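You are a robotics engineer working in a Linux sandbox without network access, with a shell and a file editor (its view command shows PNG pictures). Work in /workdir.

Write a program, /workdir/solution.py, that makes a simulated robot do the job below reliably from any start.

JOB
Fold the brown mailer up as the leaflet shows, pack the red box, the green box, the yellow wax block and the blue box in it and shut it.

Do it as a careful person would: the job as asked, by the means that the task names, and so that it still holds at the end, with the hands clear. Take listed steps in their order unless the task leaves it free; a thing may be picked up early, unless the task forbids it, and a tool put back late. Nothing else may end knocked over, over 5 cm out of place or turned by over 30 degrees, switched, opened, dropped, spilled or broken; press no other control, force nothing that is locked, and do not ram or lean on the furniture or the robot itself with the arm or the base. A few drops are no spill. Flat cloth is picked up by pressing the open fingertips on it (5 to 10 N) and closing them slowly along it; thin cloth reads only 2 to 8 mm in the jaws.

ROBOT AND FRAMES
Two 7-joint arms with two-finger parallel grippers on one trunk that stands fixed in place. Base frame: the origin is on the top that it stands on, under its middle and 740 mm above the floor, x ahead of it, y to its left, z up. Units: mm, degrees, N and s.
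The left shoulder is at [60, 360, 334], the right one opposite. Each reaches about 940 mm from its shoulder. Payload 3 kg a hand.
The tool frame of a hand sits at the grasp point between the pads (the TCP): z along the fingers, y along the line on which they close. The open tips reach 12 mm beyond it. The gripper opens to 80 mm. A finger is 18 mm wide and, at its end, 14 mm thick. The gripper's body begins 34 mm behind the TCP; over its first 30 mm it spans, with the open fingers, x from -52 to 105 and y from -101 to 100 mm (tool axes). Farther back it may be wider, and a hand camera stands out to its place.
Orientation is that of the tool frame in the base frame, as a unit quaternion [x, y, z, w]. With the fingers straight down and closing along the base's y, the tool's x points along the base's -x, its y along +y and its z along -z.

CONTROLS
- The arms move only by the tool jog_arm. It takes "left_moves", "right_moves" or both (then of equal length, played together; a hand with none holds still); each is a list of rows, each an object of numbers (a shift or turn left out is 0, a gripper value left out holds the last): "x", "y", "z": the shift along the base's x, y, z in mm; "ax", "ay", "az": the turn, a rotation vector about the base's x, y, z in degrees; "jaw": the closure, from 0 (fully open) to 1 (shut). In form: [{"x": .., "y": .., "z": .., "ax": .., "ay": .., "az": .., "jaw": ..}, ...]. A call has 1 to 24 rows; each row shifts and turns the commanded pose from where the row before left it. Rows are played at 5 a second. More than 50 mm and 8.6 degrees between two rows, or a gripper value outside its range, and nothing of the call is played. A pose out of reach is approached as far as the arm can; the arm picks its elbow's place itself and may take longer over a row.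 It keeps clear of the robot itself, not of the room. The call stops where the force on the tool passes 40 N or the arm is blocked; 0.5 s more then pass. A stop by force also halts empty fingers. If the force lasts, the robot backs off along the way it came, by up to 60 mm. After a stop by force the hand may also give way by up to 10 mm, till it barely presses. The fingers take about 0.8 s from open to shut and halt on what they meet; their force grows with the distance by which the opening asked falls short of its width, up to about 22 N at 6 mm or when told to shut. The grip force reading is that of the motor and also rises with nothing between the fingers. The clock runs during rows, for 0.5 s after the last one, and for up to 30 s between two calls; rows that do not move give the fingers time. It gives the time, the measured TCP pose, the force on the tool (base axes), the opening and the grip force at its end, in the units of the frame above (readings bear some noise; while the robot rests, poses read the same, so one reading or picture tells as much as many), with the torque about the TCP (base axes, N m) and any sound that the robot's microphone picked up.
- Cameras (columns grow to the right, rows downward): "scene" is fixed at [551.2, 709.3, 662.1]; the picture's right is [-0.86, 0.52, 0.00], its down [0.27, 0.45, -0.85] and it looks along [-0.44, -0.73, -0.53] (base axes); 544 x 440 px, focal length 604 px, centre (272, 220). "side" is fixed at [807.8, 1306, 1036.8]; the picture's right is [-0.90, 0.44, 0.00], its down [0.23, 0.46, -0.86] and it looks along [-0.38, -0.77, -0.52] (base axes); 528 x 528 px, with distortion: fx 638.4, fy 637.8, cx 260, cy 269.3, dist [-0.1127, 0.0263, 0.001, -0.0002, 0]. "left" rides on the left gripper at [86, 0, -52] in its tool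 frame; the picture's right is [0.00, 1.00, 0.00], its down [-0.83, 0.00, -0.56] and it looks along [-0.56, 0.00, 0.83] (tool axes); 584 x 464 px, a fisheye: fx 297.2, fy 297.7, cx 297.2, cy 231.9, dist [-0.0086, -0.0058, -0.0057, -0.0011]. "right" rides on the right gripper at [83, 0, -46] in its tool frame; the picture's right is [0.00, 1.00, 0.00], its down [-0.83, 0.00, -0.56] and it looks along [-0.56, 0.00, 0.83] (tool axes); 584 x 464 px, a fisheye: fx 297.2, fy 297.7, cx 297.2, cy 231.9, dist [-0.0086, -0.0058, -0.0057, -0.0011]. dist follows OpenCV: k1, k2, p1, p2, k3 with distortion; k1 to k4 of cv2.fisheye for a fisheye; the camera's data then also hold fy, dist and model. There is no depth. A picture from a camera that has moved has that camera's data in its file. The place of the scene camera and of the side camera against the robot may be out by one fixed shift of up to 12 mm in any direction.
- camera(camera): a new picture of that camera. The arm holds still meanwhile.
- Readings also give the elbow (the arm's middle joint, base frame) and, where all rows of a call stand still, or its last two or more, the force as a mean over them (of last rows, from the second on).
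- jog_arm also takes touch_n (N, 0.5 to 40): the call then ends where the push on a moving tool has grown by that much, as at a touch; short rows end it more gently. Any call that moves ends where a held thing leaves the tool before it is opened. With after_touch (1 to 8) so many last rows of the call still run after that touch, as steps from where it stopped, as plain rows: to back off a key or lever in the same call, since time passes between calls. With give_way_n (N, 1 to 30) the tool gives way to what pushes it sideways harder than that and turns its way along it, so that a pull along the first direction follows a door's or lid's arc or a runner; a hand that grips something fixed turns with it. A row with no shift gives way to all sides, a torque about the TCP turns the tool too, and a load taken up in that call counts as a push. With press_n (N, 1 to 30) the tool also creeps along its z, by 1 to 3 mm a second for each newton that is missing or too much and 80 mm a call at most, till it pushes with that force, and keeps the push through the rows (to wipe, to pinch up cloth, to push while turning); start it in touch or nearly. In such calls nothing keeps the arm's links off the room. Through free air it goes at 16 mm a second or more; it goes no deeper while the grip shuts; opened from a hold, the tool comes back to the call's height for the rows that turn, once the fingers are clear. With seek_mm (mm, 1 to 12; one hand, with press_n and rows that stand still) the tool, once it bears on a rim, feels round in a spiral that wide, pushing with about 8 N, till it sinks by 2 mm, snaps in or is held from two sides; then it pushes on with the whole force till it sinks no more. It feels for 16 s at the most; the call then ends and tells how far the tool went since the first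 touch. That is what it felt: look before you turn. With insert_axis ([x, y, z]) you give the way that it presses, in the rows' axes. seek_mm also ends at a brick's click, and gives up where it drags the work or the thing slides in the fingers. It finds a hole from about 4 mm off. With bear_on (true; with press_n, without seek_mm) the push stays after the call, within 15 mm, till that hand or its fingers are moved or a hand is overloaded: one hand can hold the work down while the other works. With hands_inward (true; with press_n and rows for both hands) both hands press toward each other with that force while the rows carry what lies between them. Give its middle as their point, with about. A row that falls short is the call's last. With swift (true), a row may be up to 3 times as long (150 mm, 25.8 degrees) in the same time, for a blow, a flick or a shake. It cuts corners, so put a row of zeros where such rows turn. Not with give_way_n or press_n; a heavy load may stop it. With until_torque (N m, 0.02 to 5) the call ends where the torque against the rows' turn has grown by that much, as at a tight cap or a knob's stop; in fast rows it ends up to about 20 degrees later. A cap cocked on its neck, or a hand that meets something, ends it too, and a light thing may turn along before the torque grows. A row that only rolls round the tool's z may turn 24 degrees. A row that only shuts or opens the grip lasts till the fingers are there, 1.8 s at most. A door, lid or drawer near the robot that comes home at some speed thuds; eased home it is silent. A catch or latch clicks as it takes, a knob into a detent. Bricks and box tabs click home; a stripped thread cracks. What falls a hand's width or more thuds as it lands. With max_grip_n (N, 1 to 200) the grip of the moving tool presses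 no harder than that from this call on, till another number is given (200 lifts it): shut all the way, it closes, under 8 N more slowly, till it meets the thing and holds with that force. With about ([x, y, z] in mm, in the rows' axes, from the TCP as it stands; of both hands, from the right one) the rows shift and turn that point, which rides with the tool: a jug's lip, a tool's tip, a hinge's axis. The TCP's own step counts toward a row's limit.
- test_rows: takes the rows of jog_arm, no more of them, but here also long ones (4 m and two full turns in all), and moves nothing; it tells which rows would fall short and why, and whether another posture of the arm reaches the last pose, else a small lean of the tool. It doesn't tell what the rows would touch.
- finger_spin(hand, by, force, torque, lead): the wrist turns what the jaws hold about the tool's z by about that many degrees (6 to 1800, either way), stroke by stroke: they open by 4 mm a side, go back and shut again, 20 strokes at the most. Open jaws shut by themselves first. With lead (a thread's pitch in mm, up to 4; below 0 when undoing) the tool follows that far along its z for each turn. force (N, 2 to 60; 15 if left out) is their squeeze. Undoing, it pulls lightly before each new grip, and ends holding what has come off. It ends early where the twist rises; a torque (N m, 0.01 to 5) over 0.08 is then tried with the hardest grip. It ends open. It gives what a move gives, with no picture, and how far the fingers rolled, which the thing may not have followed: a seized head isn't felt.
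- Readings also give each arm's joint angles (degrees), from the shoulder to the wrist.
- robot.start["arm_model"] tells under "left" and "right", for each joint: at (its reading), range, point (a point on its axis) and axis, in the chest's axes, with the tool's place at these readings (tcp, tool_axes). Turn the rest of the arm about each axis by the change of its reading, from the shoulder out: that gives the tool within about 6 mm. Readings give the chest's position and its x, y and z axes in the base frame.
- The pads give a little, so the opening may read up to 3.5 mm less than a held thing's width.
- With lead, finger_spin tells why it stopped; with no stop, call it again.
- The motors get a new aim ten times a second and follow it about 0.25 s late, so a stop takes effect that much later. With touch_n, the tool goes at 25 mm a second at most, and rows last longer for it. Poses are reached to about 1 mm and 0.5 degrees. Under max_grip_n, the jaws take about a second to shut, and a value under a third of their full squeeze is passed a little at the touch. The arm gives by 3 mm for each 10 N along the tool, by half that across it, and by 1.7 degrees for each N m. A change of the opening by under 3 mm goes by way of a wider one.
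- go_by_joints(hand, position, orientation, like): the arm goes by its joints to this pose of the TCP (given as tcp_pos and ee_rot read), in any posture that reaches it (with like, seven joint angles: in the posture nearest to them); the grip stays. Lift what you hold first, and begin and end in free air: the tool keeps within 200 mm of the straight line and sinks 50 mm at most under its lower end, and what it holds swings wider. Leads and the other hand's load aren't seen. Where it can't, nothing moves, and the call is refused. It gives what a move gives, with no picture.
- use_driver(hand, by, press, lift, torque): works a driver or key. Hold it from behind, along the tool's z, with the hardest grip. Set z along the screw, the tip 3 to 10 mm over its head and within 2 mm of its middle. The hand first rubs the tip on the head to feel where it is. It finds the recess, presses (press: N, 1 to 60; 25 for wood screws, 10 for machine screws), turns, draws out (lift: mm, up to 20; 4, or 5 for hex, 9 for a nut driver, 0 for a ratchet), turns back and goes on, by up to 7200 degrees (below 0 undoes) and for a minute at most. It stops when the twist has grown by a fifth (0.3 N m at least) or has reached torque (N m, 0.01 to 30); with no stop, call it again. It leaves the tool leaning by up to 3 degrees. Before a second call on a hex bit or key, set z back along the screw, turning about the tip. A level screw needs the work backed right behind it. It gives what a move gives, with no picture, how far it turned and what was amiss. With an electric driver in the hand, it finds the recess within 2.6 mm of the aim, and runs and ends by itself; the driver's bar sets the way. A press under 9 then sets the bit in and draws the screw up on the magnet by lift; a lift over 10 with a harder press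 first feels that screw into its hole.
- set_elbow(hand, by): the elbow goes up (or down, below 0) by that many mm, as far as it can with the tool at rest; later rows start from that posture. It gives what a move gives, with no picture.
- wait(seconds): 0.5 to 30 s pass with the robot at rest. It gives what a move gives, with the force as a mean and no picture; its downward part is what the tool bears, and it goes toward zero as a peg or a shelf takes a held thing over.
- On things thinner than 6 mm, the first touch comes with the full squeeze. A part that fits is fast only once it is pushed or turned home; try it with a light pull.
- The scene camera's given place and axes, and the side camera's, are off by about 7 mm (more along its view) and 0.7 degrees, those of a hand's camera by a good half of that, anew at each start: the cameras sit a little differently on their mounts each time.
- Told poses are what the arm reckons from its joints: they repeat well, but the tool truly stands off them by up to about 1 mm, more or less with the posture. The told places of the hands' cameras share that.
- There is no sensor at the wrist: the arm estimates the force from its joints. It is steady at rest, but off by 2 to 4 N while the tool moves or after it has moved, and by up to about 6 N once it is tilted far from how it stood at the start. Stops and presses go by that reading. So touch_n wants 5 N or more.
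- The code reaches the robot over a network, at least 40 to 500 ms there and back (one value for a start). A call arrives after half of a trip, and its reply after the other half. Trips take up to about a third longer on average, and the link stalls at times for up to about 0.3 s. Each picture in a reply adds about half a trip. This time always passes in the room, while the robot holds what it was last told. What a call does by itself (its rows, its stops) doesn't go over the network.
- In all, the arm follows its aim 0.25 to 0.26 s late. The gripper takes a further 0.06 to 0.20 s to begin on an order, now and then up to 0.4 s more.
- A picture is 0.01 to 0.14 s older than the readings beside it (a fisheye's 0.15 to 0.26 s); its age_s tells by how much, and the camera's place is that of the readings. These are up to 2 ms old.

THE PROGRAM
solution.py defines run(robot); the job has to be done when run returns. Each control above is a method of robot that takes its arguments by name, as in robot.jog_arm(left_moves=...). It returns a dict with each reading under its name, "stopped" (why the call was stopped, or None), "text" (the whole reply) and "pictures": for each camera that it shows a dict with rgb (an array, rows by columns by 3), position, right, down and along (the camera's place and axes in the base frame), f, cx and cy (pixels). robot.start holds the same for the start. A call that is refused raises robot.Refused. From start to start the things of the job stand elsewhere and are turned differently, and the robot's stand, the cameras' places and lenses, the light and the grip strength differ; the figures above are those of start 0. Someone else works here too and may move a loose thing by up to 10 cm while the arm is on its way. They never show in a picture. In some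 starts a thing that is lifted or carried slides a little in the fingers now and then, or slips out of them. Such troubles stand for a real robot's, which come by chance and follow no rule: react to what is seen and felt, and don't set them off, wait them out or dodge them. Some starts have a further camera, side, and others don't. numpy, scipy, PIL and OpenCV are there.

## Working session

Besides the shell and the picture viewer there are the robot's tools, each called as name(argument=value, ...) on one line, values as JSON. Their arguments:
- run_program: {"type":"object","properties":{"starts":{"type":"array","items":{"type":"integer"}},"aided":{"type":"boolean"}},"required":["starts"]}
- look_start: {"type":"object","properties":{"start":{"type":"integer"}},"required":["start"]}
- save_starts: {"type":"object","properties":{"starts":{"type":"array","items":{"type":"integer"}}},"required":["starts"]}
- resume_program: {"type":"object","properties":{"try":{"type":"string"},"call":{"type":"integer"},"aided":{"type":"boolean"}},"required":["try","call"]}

Start 0 reads:
t: 0.0
left_tcp_pos: [604.9, 300.8, 286.3]
left_ee_rot: [0.001, 1.0, -0.001, -0.001]
left_ft_force: [0.0, 0.0, 0.0]
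left_ft_torque: [0.0, 0.0, 0.0]
left_finger_gap: 80.0
left_finger_force: 0.0
left_joint angles: [4.8, 2.9, 1.4, 122.0, 0.0, 55.1, 6.1]
left_elbow: [157.9, 349.9, 645.0]
right_tcp_pos: [648.4, -219.7, 275.1]
right_ee_rot: [0.0, 1.0, 0.0, 0.0]
right_ft_force: [0.0, 0.0, 0.0]
right_ft_torque: [0.0, 0.0, 0.0]
right_finger_gap: 80.0
right_finger_force: 0.0
right_joint angles: [9.3, 12.9, 4.4, 110.5, -1.2, 56.7, 14.3]
right_elbow: [206.9, -328.8, 624.1]
chest position: [-0.1, 0.0, 334.0]
chest axes: [[1.0, -0.0002, 0.0], [0.0002, 1.0, 0.0], [0.0, 0.0, 1.0]]
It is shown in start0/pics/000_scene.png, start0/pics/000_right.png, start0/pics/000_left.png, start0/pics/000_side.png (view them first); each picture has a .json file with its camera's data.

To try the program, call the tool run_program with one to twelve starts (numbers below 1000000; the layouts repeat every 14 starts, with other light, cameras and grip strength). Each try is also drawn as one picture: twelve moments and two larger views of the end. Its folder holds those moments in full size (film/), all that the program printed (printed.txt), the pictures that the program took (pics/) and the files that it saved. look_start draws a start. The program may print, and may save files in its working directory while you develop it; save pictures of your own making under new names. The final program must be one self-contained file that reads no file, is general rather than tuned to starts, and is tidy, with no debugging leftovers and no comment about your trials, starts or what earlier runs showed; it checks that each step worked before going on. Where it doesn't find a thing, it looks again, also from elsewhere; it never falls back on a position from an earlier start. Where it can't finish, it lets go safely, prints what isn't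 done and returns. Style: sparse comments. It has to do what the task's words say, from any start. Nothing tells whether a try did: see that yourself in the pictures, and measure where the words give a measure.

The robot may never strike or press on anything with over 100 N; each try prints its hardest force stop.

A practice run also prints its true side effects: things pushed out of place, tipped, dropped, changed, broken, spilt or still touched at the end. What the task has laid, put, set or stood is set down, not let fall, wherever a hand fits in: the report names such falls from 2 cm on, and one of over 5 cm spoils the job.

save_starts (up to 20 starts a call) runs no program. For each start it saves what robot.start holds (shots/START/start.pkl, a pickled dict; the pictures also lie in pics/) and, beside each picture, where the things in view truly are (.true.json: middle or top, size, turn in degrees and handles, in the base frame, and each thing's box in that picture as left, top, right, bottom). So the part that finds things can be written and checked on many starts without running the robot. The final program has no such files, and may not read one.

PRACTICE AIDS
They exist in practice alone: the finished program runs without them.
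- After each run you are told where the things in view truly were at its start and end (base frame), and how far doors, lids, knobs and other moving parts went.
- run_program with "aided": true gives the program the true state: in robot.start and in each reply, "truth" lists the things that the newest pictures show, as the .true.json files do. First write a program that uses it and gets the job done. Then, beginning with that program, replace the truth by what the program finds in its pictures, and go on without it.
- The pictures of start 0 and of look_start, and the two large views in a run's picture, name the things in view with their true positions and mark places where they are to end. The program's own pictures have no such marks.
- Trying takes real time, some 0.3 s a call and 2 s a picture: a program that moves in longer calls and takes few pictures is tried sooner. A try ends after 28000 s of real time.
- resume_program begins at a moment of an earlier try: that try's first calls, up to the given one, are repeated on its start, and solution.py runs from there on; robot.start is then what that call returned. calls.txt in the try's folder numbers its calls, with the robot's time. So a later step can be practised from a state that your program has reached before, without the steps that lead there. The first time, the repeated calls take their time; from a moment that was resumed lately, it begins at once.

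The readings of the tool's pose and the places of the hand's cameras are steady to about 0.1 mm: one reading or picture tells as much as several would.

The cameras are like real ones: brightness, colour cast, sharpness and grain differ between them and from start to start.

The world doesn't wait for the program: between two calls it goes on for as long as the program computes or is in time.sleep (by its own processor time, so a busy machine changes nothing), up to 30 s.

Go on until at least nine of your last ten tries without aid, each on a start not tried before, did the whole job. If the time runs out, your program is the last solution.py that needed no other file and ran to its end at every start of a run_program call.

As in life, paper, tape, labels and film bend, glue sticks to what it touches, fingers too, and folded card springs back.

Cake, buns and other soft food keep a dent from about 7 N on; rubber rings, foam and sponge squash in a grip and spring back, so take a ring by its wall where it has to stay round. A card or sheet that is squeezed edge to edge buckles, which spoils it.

```bash
cd /workdir; ls -laR . | head -50; cat start0/pics/*.json; nproc; free -g
```

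```text
.:
total 16
drwxr-xr-x  4 agent agent 4096 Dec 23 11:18 .
drwxr-xr-x 22 root  root  4096 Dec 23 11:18 ..
drwxr-xr-x  2 agent agent 4096 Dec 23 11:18 pics
drwxr-xr-x  3 agent agent 4096 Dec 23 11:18 start0

./pics:
total 8
drwxr-xr-x 2 agent agent 4096 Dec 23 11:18 .
drwxr-xr-x 4 agent agent 4096 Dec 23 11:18 ..

./start0:
total 12
drwxr-xr-x 3 agent agent 4096 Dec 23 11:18 .
drwxr-xr-x 4 agent agent 4096 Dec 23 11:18 ..
drwxr-xr-x 2 agent agent 4096 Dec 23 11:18 pics

./start0/pics:
total 1372
drwxr-xr-x 2 agent agent   4096 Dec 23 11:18 .
drwxr-xr-x 3 agent agent   4096 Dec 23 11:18 ..
-rw-r--r-- 1 agent agent    271 Jan  1  1970 000_left.json
-rw-r--r-- 1 agent agent 320206 Jan  1  1970 000_left.png
-rw-r--r-- 1 agent agent    273 Jan  1  1970 000_right.json
-rw-r--r-- 1 agent agent 341450 Jan  1  1970 000_right.png
-rw-r--r-- 1 agent agent    193 Jan  1  1970 000_scene.json
-rw-r--r-- 1 agent agent 345067 Jan  1  1970 000_scene.png
-rw-r--r-- 1 agent agent    275 Jan  1  1970 000_side.json
-rw-r--r-- 1 agent agent 361612 Jan  1  1970 000_side.png
{"position": [518.6, 300.6, 338.5], "right": [0.0021, 1.0, -0.0016], "down": [0.827, -0.0008, 0.5621], "along": [0.5621, -0.0026, -0.827], "f": 297.2, "cx": 297.2, "cy": 231.9, "fy": 297.7, "dist": [-0.0086, -0.0058, -0.0057, -0.0011], "model": "fisheye", "age_s": 0.179}{"position": [565.9, -218.6, 322.1], "right": [0.0004, 1.0, -0.0002], "down": [0.8263, -0.0002, 0.5632], "along": [0.5632, -0.0004, -0.8263], "f": 297.2, "cx": 297.2, "cy": 231.9, "fy": 297.7, "dist": [-0.0086, -0.0058, -0.0057, -0.0011], "model": "fisheye", "age_s": 0.21}{"position": [551.2, 709.3, 662.1], "right": [-0.856, 0.5169, 0.0], "down": [0.2732, 0.4525, -0.8489], "along": [-0.4388, -0.7267, -0.5286], "f": 604.4, "cx": 272.0, "cy": 220.0, "age_s":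 0.07}{"position": [807.8, 1306.0, 1036.8], "right": [-0.8973, 0.4415, 0.0], "down": [0.2285, 0.4644, -0.8556], "along": [-0.3778, -0.7677, -0.5176], "f": 638.4, "cx": 260.0, "cy": 269.3, "fy": 637.8, "dist": [-0.1127, 0.0263, 0.001, -0.0002, 0], "model": "radial", "age_s": 0.063}2
               total        used        free      shared  buff/cache   available
Mem:               3           0           3           0           0           3
Swap:              0           0           0
```

View /workdir/start0/pics/000_scene.png

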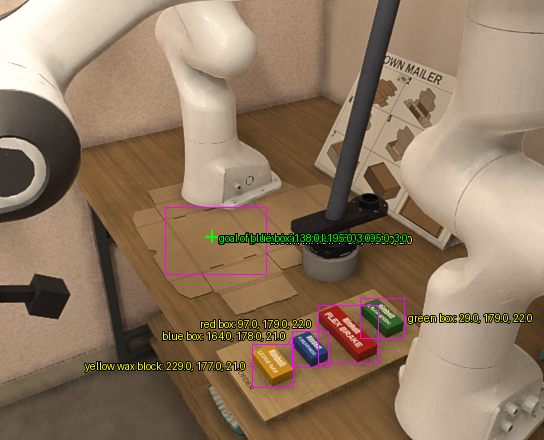

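View /workdir/start0/pics/000_right.png

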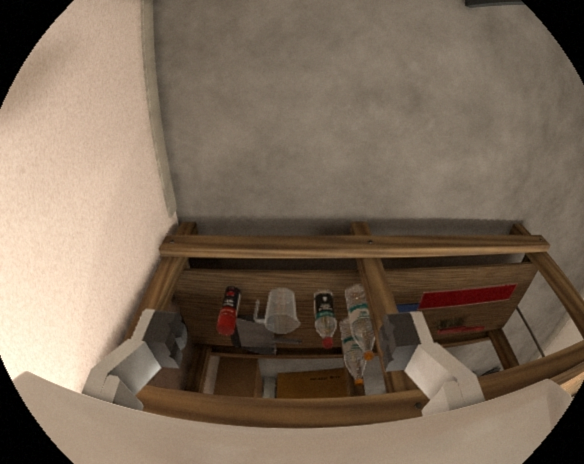

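View /workdir/start0/pics/000_left.png

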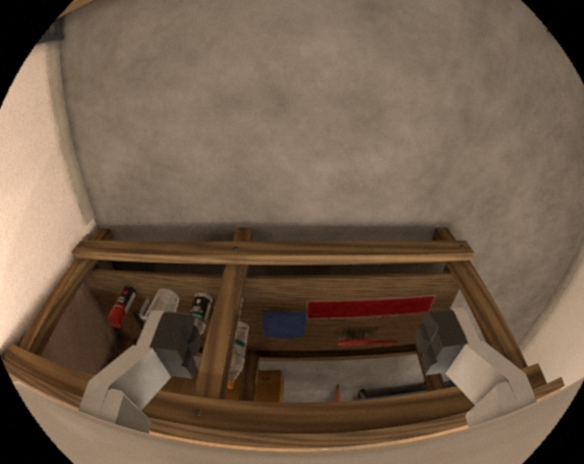

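View /workdir/start0/pics/000_side.png

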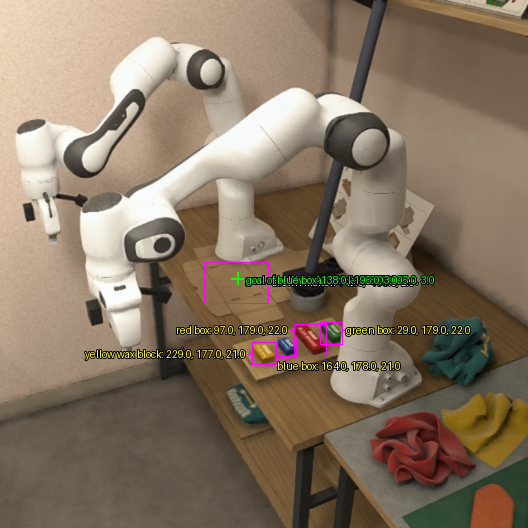

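save_starts(starts=[0,1,2,3,4,5,6,7,8,9,10,11,12,13])

```text
shots/0: start.pkl, pics/000_scene.true.json, pics/000_right.true.json, pics/000_left.true.json, pics/000_side.true.json
shots/1: start.pkl, pics/000_scene.true.json, pics/000_right.true.json, pics/000_left.true.json, pics/000_side.true.json
shots/2: start.pkl, pics/000_scene.true.json, pics/000_right.true.json, pics/000_left.true.json, pics/000_side.true.json
shots/3: start.pkl, pics/000_scene.true.json, pics/000_right.true.json, pics/000_left.true.json, pics/000_side.true.json
shots/4: start.pkl, pics/000_scene.true.json, pics/000_right.true.json, pics/000_left.true.json, pics/000_side.true.json
shots/5: start.pkl, pics/000_scene.true.json, pics/000_right.true.json, pics/000_left.true.json, pics/000_side.true.json
shots/6: start.pkl, pics/000_scene.true.json, pics/000_right.true.json, pics/000_left.true.json, pics/000_side.true.json
shots/7: start.pkl, pics/000_scene.true.json, pics/000_right.true.json, pics/000_left.true.json, pics/000_side.true.json
shots/8: start.pkl, pics/000_scene.true.json, pics/000_right.true.json, pics/000_left.true.json, pics/000_side.true.json
shots/9: start.pkl, pics/000_scene.true.json, pics/000_right.true.json, pics/000_left.true.json, pics/000_side.true.json
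shots/10: start.pkl, pics/000_scene.true.json, pics/000_right.true.json, pics/000_left.true.json, pics/000_side.true.json
shots/11: start.pkl, pics/000_scene.true.json, pics/000_right.true.json, pics/000_left.true.json, pics/000_side.true.json
shots/12: start.pkl, pics/000_scene.true.json, pics/000_right.true.json, pics/000_left.true.json, pics/000_side.true.json
shots/13: start.pkl, pics/000_scene.true.json, pics/000_right.true.json, pics/000_left.true.json, pics/000_side.true.json
```

```bash
cd /workdir; ls -R shots/0; cat shots/0/pics/*.true.json; python3 -c "
import pickle
d=pickle.load(open('shots/0/start.pkl','rb'))
for k,v in d.items():
    if k!='pictures': print(k,repr(v))
for k,v in d['pictures'].items(): print(k,{a:b for a,b in v.items() if a!='rgb'})
"; pip list 2>/dev/null
```

```text
shots/0:
pics
start.pkl

shots/0/pics:
000_left.json
000_left.png
000_left.true.json
000_right.json
000_right.png
000_right.true.json
000_scene.json
000_scene.png
000_scene.true.json
000_side.json
000_side.png
000_side.true.json
{"time_s": 0.0, "things": [{"name": "brown mailer", "centre": [142.0, -195.0, 2.0], "size": [206.0, 128.0, 3.0], "yaw": 87.0, "tilt": 0, "foot_top_z": [0.0, 3.0]}, {"name": "red box", "centre": [97.0, 179.0, 22.0], "size": [105.0, 36.0, 20.0], "yaw": 89.0, "tilt": 0, "foot_top_z": [12.0, 32.0]}, {"name": "brown mailer inside", "top": [138.0, -195.0, 3.0], "size": [162.0, 101.0], "yaw": 87.0}, {"name": "green box", "centre": [29.0, 179.0, 22.0], "size": [66.0, 34.0, 20.0], "yaw": 89.0, "tilt": 0, "foot_top_z": [12.0, 32.0]}, {"name": "yellow wax block", "centre": [229.0, 177.0, 21.0], "size": [60.0, 35.0, 18.0], "yaw": 89.0, "tilt": 0, "foot_top_z": [12.0, 30.0]}, {"name": "blue box", "centre": [164.0, 178.0, 21.0], "size": [52.0, 30.0, 18.0], "yaw":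 89.0, "tilt": 0, "foot_top_z": [12.0, 30.0]}]}{"time_s": 0.0, "things": [{"name": "brown mailer", "centre": [142.0, -195.0, 2.0], "size": [206.0, 128.0, 3.0], "yaw": 87.0, "tilt": 0, "foot_top_z": [0.0, 3.0]}, {"name": "red box", "centre": [97.0, 179.0, 22.0], "size": [105.0, 36.0, 20.0], "yaw": 89.0, "tilt": 0, "foot_top_z": [12.0, 32.0]}, {"name": "brown mailer inside", "top": [138.0, -195.0, 3.0], "size": [162.0, 101.0], "yaw": 87.0}, {"name": "green box", "centre": [29.0, 179.0, 22.0], "size": [66.0, 34.0, 20.0], "yaw": 89.0, "tilt": 0, "foot_top_z": [12.0, 32.0]}, {"name": "yellow wax block", "centre": [229.0, 177.0, 21.0], "size": [60.0, 35.0, 18.0], "yaw": 89.0, "tilt": 0, "foot_top_z": [12.0, 30.0]}, {"name": "blue box", "centre": [164.0, 178.0, 21.0], "size": [52.0, 30.0, 18.0], "yaw": 89.0, "tilt": 0, "foot_top_z": [12.0, 30.0]}]}{"time_s": 0.0, "things": [{"name": "brown mailer", "centre": [142.0, -195.0, 2.0], "size": [206.0, 128.0, 3.0], "yaw": 87.0, "tilt": 0, "foot_top_z": [0.0, 3.0], "box": [165, 207, 266, 274]}, {"name": "red box", "centre": [97.0, 179.0, 22.0], "size": [105.0, 36.0, 20.0], "yaw": 89.0, "tilt": 0, "foot_top_z": [12.0, 32.0], "box": [318, 305, 378, 363]}, {"name": "brown mailer inside", "top": [138.0, -195.0, 3.0], "size": [162.0, 101.0], "yaw": 87.0}, {"name": "green box", "centre": [29.0, 179.0, 22.0], "size": [66.0, 34.0, 20.0], "yaw": 89.0, "tilt": 0, "foot_top_z": [12.0, 32.0], "box": [360, 298, 404, 338]}, {"name": "yellow wax block", "centre": [229.0, 177.0, 21.0], "size": [60.0, 35.0, 18.0], "yaw": 89.0, "tilt": 0, "foot_top_z": [12.0, 30.0], "box": [252, 344, 293, 387]}, {"name": "blue box", "centre": [164.0, 178.0, 21.0], "size": [52.0, 30.0, 18.0], "yaw": 89.0, "tilt": 0, "foot_top_z": [12.0, 30.0], "box": [292, 331, 328, 367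]}]}{"time_s": 0.0, "things": [{"name": "brown mailer", "centre": [142.0, -195.0, 2.0], "size": [206.0, 128.0, 3.0], "yaw": 87.0, "tilt": 0, "foot_top_z": [0.0, 3.0], "box": [204, 262, 268, 303]}, {"name": "red box", "centre": [97.0, 179.0, 22.0], "size": [105.0, 36.0, 20.0], "yaw": 89.0, "tilt": 0, "foot_top_z": [12.0, 32.0], "box": [294, 324, 326, 355]}, {"name": "brown mailer inside", "top": [138.0, -195.0, 3.0], "size": [162.0, 101.0], "yaw": 87.0}, {"name": "green box", "centre": [29.0, 179.0, 22.0], "size": [66.0, 34.0, 20.0], "yaw": 89.0, "tilt": 0, "foot_top_z": [12.0, 32.0], "box": [320, 322, 342, 344]}, {"name": "yellow wax block", "centre": [229.0, 177.0, 21.0], "size": [60.0, 35.0, 18.0], "yaw": 89.0, "tilt": 0, "foot_top_z": [12.0, 30.0], "box": [252, 342, 276, 364]}, {"name": "blue box", "centre": [164.0, 178.0, 21.0], "size": [52.0, 30.0, 18.0], "yaw": 89.0, "tilt": 0, "foot_top_z": [12.0, 30.0], "box": [277, 337, 296, 356]}]}stopped None
text 't: 0.0\nleft_tcp_pos: [604.9, 300.8, 286.3]\nleft_ee_rot: [0.001, 1.0, -0.001, -0.001]\nleft_ft_force: [0.0, 0.0, 0.0]\nleft_ft_torque: [0.0, 0.0, 0.0]\nleft_finger_gap: 80.0\nleft_finger_force: 0.0\nleft_joint angles: [4.8, 2.9, 1.4, 122.0, 0.0, 55.1, 6.1]\nleft_elbow: [157.9, 349.9, 645.0]\nright_tcp_pos: [648.4, -219.7, 275.1]\nright_ee_rot: [0.0, 1.0, 0.0, 0.0]\nright_ft_force: [0.0, 0.0, 0.0]\nright_ft_torque: [0.0, 0.0, 0.0]\nright_finger_gap: 80.0\nright_finger_force: 0.0\nright_joint angles: [9.3, 12.9, 4.4, 110.5, -1.2, 56.7, 14.3]\nright_elbow: [206.9, -328.8, 624.1]\nchest position: [-0.1, 0.0, 334.0]\nchest axes: [[1.0, -0.0002, 0.0], [0.0002, 1.0, 0.0], [0.0, 0.0, 1.0]]'
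t 0.0
left_tcp_pos [604.9, 300.8, 286.3]
left_ee_rot [0.001, 1.0, -0.001, -0.001]
left_ft_force [0.0, 0.0, 0.0]
left_ft_torque [0.0, 0.0, 0.0]
left_finger_gap 80.0
left_finger_force 0.0
left_joint angles [4.8, 2.9, 1.4, 122.0, 0.0, 55.1, 6.1]
left_elbow [157.9, 349.9, 645.0]
right_tcp_pos [648.4, -219.7, 275.1]
right_ee_rot [0.0, 1.0, 0.0, 0.0]
right_ft_force [0.0, 0.0, 0.0]
right_ft_torque [0.0, 0.0, 0.0]
right_finger_gap 80.0
right_finger_force 0.0
right_joint angles [9.3, 12.9, 4.4, 110.5, -1.2, 56.7, 14.3]
right_elbow [206.9, -328.8, 624.1]
chest position [-0.1, 0.0, 334.0]
chest axes [[1.0, -0.0002, 0.0], [0.0002, 1.0, 0.0], [0.0, 0.0, 1.0]]
arm_model {'left': {'at': [4.8, 2.89, 1.39, 122.03, 0.01, 55.12, 6.07], 'range': [[-164.0, 164.0], [-99.0, 99.0], [-164.0, 164.0], [6.0, 174.0], [-164.0, 164.0], [-33.0, 179.0], [-209.0, 119.0]], 'point': [[60.0, 360.0, 0.0], [60.0, 360.0, 0.0], [75.9, 358.7, 315.6], [157.8, 349.8, 311.5], [517.7, 310.5, 159.3], [517.7, 310.5, 159.3], [605.1, 300.9, 52.2]], 'axis': [[0.0, 0.0, -1.0], [0.0837, 0.9965, 0.0], [-0.0502, 0.0042, -0.9987], [0.1078, 0.9942, -0.0012], [-0.8151, 0.0891, 0.5725], [0.1078, 0.9942, -0.0013], [0.0009, 0.0012, 1.0]], 'slides': [False, False, False, False, False, False, False], 'tcp': [605.0, 300.8, -47.8], 'tool_axes': [[-1.0, 0.002, 0.0009], [0.002, 1.0, -0.0012], [-0.0009, -0.0012, -1.0]]}, 'right': {'at': [9.29, 12.86, 4.4, 110.45, -1.2, 56.7, 14.27], 'range': [[-164.0, 164.0], [-99.0, 99.0], [-164.0, 164.0], [6.0, 174.0], [-164.0, 164.0], [-33.0, 179.0], [-209.0, 119.0]], 'point': [[60.0, -360.0, 0.0], [60.0, -360.0, 0.0], [129.4, -348.6, 308.1], [207.5, -329.5, 289.8], [563.0, -241.1, 148.1], [563.0, -241.1, 148.1], [648.4, -219.5, 41.1]], 'axis': [[0.0, 0.0, 1.0], [-0.1615, 0.9869, 0.0], [0.2197, 0.0359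, 0.9749], [-0.2348, 0.9719, 0.0171], [0.8105, 0.2054, -0.5486], [-0.2459, 0.9693, -0.0004], [0.0005, -0.0003, -1.0]], 'slides': [False, False, False, False, False, False, False], 'tcp': [648.4, -219.5, -58.9], 'tool_axes': [[-1.0, 0.0005, -0.0005], [0.0005, 1.0, -0.0003], [0.0005, -0.0003, -1.0]]}}
scene {'position': array([551.2, 709.3, 662.1]), 'right': array([-0.856 ,  0.5169,  0.    ]), 'down': array([ 0.2732,  0.4525, -0.8489]), 'along': array([-0.4388, -0.7267, -0.5286]), 'f': 604.4, 'cx': 272.0, 'cy': 220.0, 'age_s': 0.07}
right {'position': array([ 565.9, -218.6,  322.1]), 'right': array([ 4.e-04,  1.e+00, -2.e-04]), 'down': array([ 8.263e-01, -2.000e-04,  5.632e-01]), 'along': array([ 5.632e-01, -4.000e-04, -8.263e-01]), 'f': 297.2, 'cx': 297.2, 'cy': 231.9, 'fy': 297.7, 'dist': array([-0.0086, -0.0058, -0.0057, -0.0011]), 'model': 'fisheye', 'age_s': 0.21}
left {'position': array([518.6, 300.6, 338.5]), 'right': array([ 0.0021,  1.    , -0.0016]), 'down': array([ 8.270e-01, -8.000e-04,  5.621e-01]), 'along': array([ 0.5621, -0.0026, -0.827 ]), 'f': 297.2, 'cx': 297.2, 'cy': 231.9, 'fy': 297.7, 'dist': array([-0.0086, -0.0058, -0.0057, -0.0011]), 'model': 'fisheye', 'age_s': 0.179}
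side {'position': array([ 807.8, 1306. , 1036.8]), 'right': array([-0.8973,  0.4415,  0.    ]), 'down': array([ 0.2285,  0.4644, -0.8556]), 'along': array([-0.3778, -0.7677, -0.5176]), 'f': 638.4, 'cx': 260.0, 'cy': 269.3, 'fy': 637.8, 'dist': array([-0.1127,  0.0263,  0.001 , -0.0002,  0.    ]), 'model': 'radial', 'age_s': 0.063}
```

```bash
cd /workdir; mkdir -p v; python3 -c "
from PIL import Image
for n,r in enumerate([range(0,6),range(6,12),range(12,14)]):
    W=Image.new('RGB',(544*3,440*2))
    for i,s in enumerate(r):
        W.paste(Image.open(f'shots/{s}/pics/000_scene.png'),(i%3*544,i//3*440))
    W.save(f'v/sc{n}.png')
"
```

```text
(no output)
```

View /workdir/v/sc0.png

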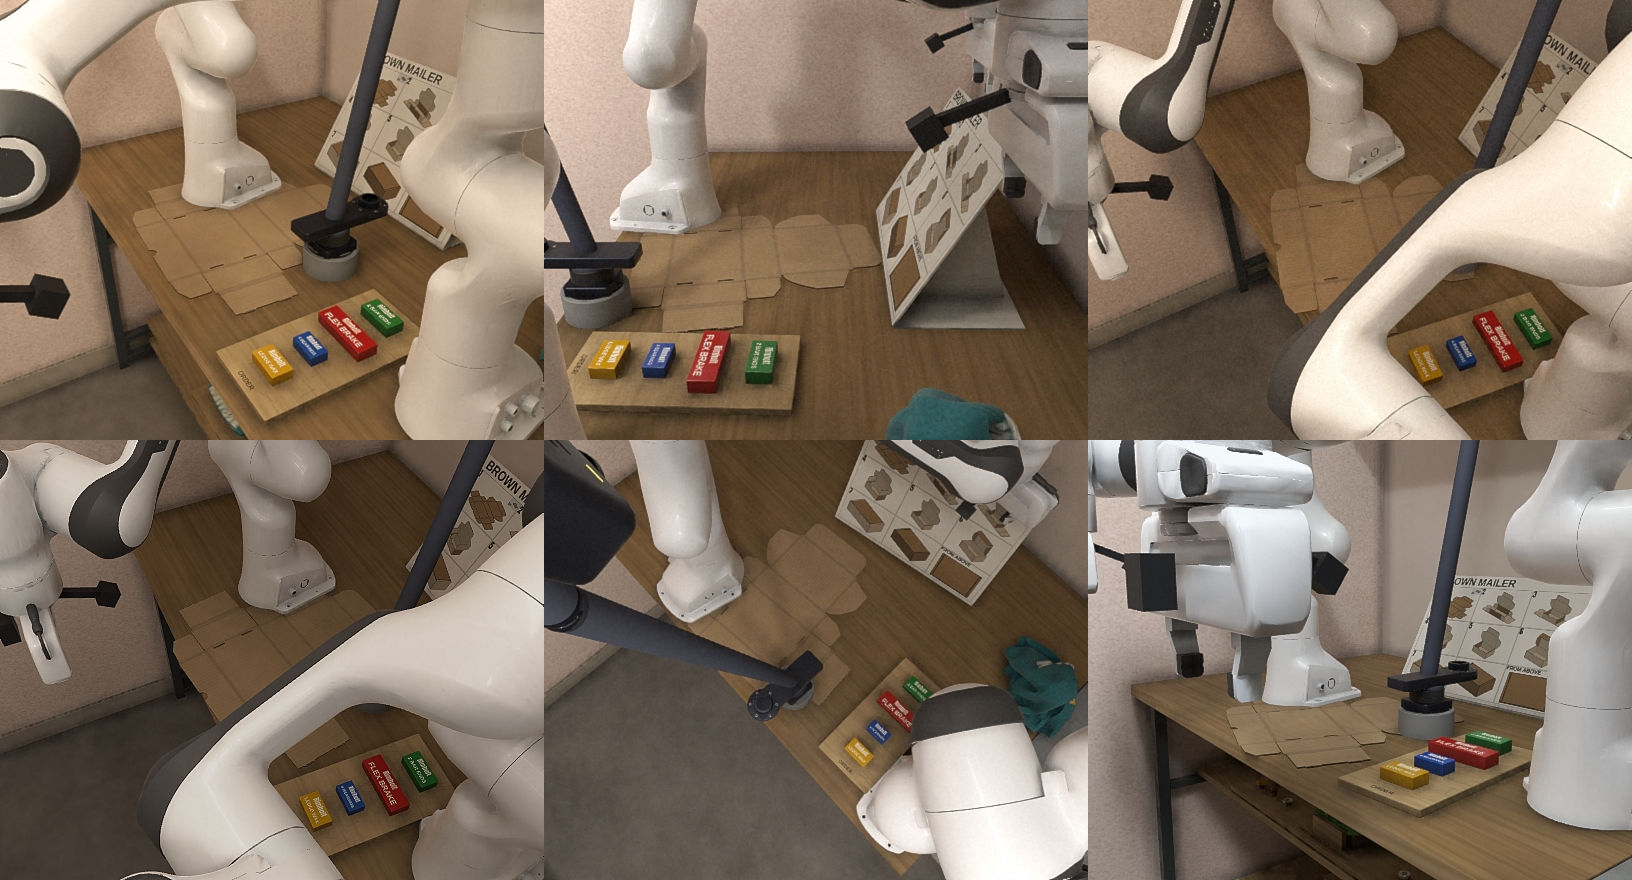

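View /workdir/v/sc1.png

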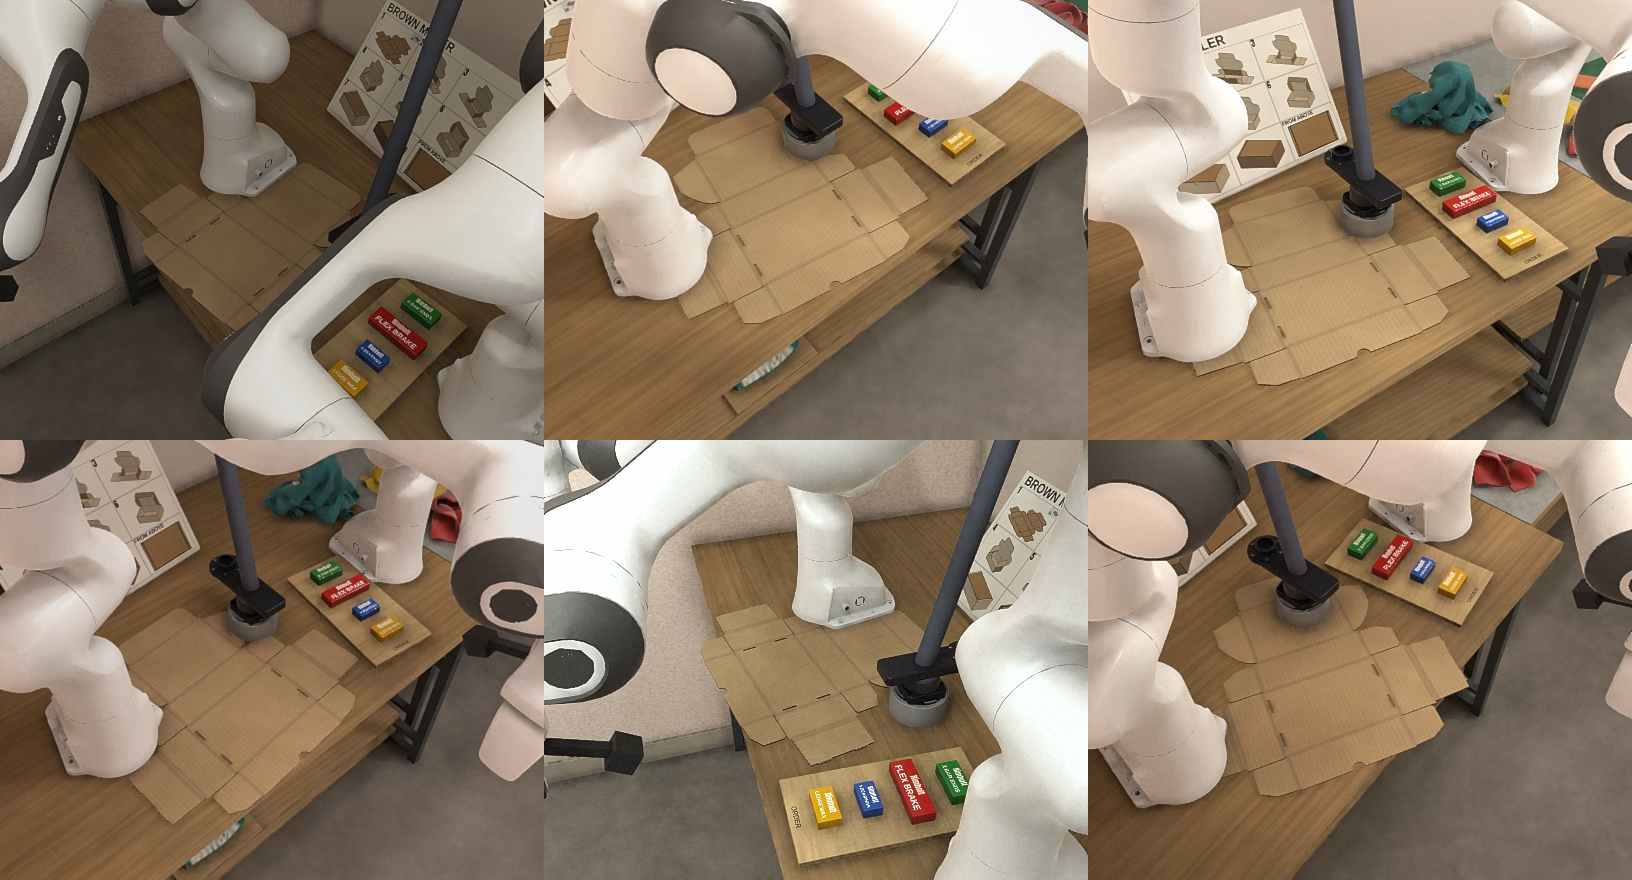

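```bash
cd /workdir; python3 -c "
import json,pickle
for s in range(14):
    d=json.load(open(f'shots/{s}/pics/000_scene.true.json'))
    p=pickle.load(open(f'shots/{s}/start.pkl','rb'))
    print(s,p['left_tcp_pos'],p['right_tcp_pos'],p['chest position'],list(p['pictures']),p['pictures']['scene']['position'])
    for t in d['things']: print('   ',t['name'],t.get('centre',t.get('top')),t['size'],t['yaw'])
"; python3 -V; python3 -c "import cv2,scipy,numpy;print(cv2.__version__,scipy.__version__,numpy.__version__)"; python3 -c "import matplotlib"; python3 -c "import mujoco"
```

```text
0 [604.9, 300.8, 286.3] [648.4, -219.7, 275.1] [-0.1, 0.0, 334.0] ['scene', 'right', 'left', 'side'] [551.2 709.3 662.1]
    brown mailer [142.0, -195.0, 2.0] [206.0, 128.0, 3.0] 87.0
    red box [97.0, 179.0, 22.0] [105.0, 36.0, 20.0] 89.0
    brown mailer inside [138.0, -195.0, 3.0] [162.0, 101.0] 87.0
    green box [29.0, 179.0, 22.0] [66.0, 34.0, 20.0] 89.0
    yellow wax block [229.0, 177.0, 21.0] [60.0, 35.0, 18.0] 89.0
    blue box [164.0, 178.0, 21.0] [52.0, 30.0, 18.0] 89.0
1 [630.2, 284.4, 291.0] [528.2, -307.0, 309.6] [0.0, 0.0, 334.0] ['scene', 'right', 'left', 'side'] [ 350.  -774.1  516.4]
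    brown mailer [134.0, 179.0, 2.0] [206.0, 128.0, 3.0] -81.0
    red box [200.0, -151.0, 22.0] [105.0, 36.0, 20.0] -92.0
    brown mailer inside [138.0, 179.0, 3.0] [162.0, 101.0] -81.0
    green box [268.0, -153.0, 22.0] [66.0, 34.0, 20.0] -92.0
    yellow wax block [68.0, -147.0, 21.0] [60.0, 35.0, 18.0] -92.0
    blue box [133.0, -149.0, 21.0] [52.0, 30.0, 18.0] -92.0
    mailer leaflet [548.0, 160.0, 133.0] [420.0, 193.0, 265.0] -91.0
Python 3.13.15
4.12.0 1.16.1 2.3.5Traceback (most recent call last):
  File "<string>", line 7, in <module>
    for t in d['things']: print('   ',t['name'],t.get('centre',t.get('top')),t['size'],t['yaw'])
                                                                             ~^^^^^^^^
KeyError: 'size'
Traceback (most recent call last):
  File "<string>", line 1, in <module>
    import matplotlib
ModuleNotFoundError: No module named 'matplotlib'
```

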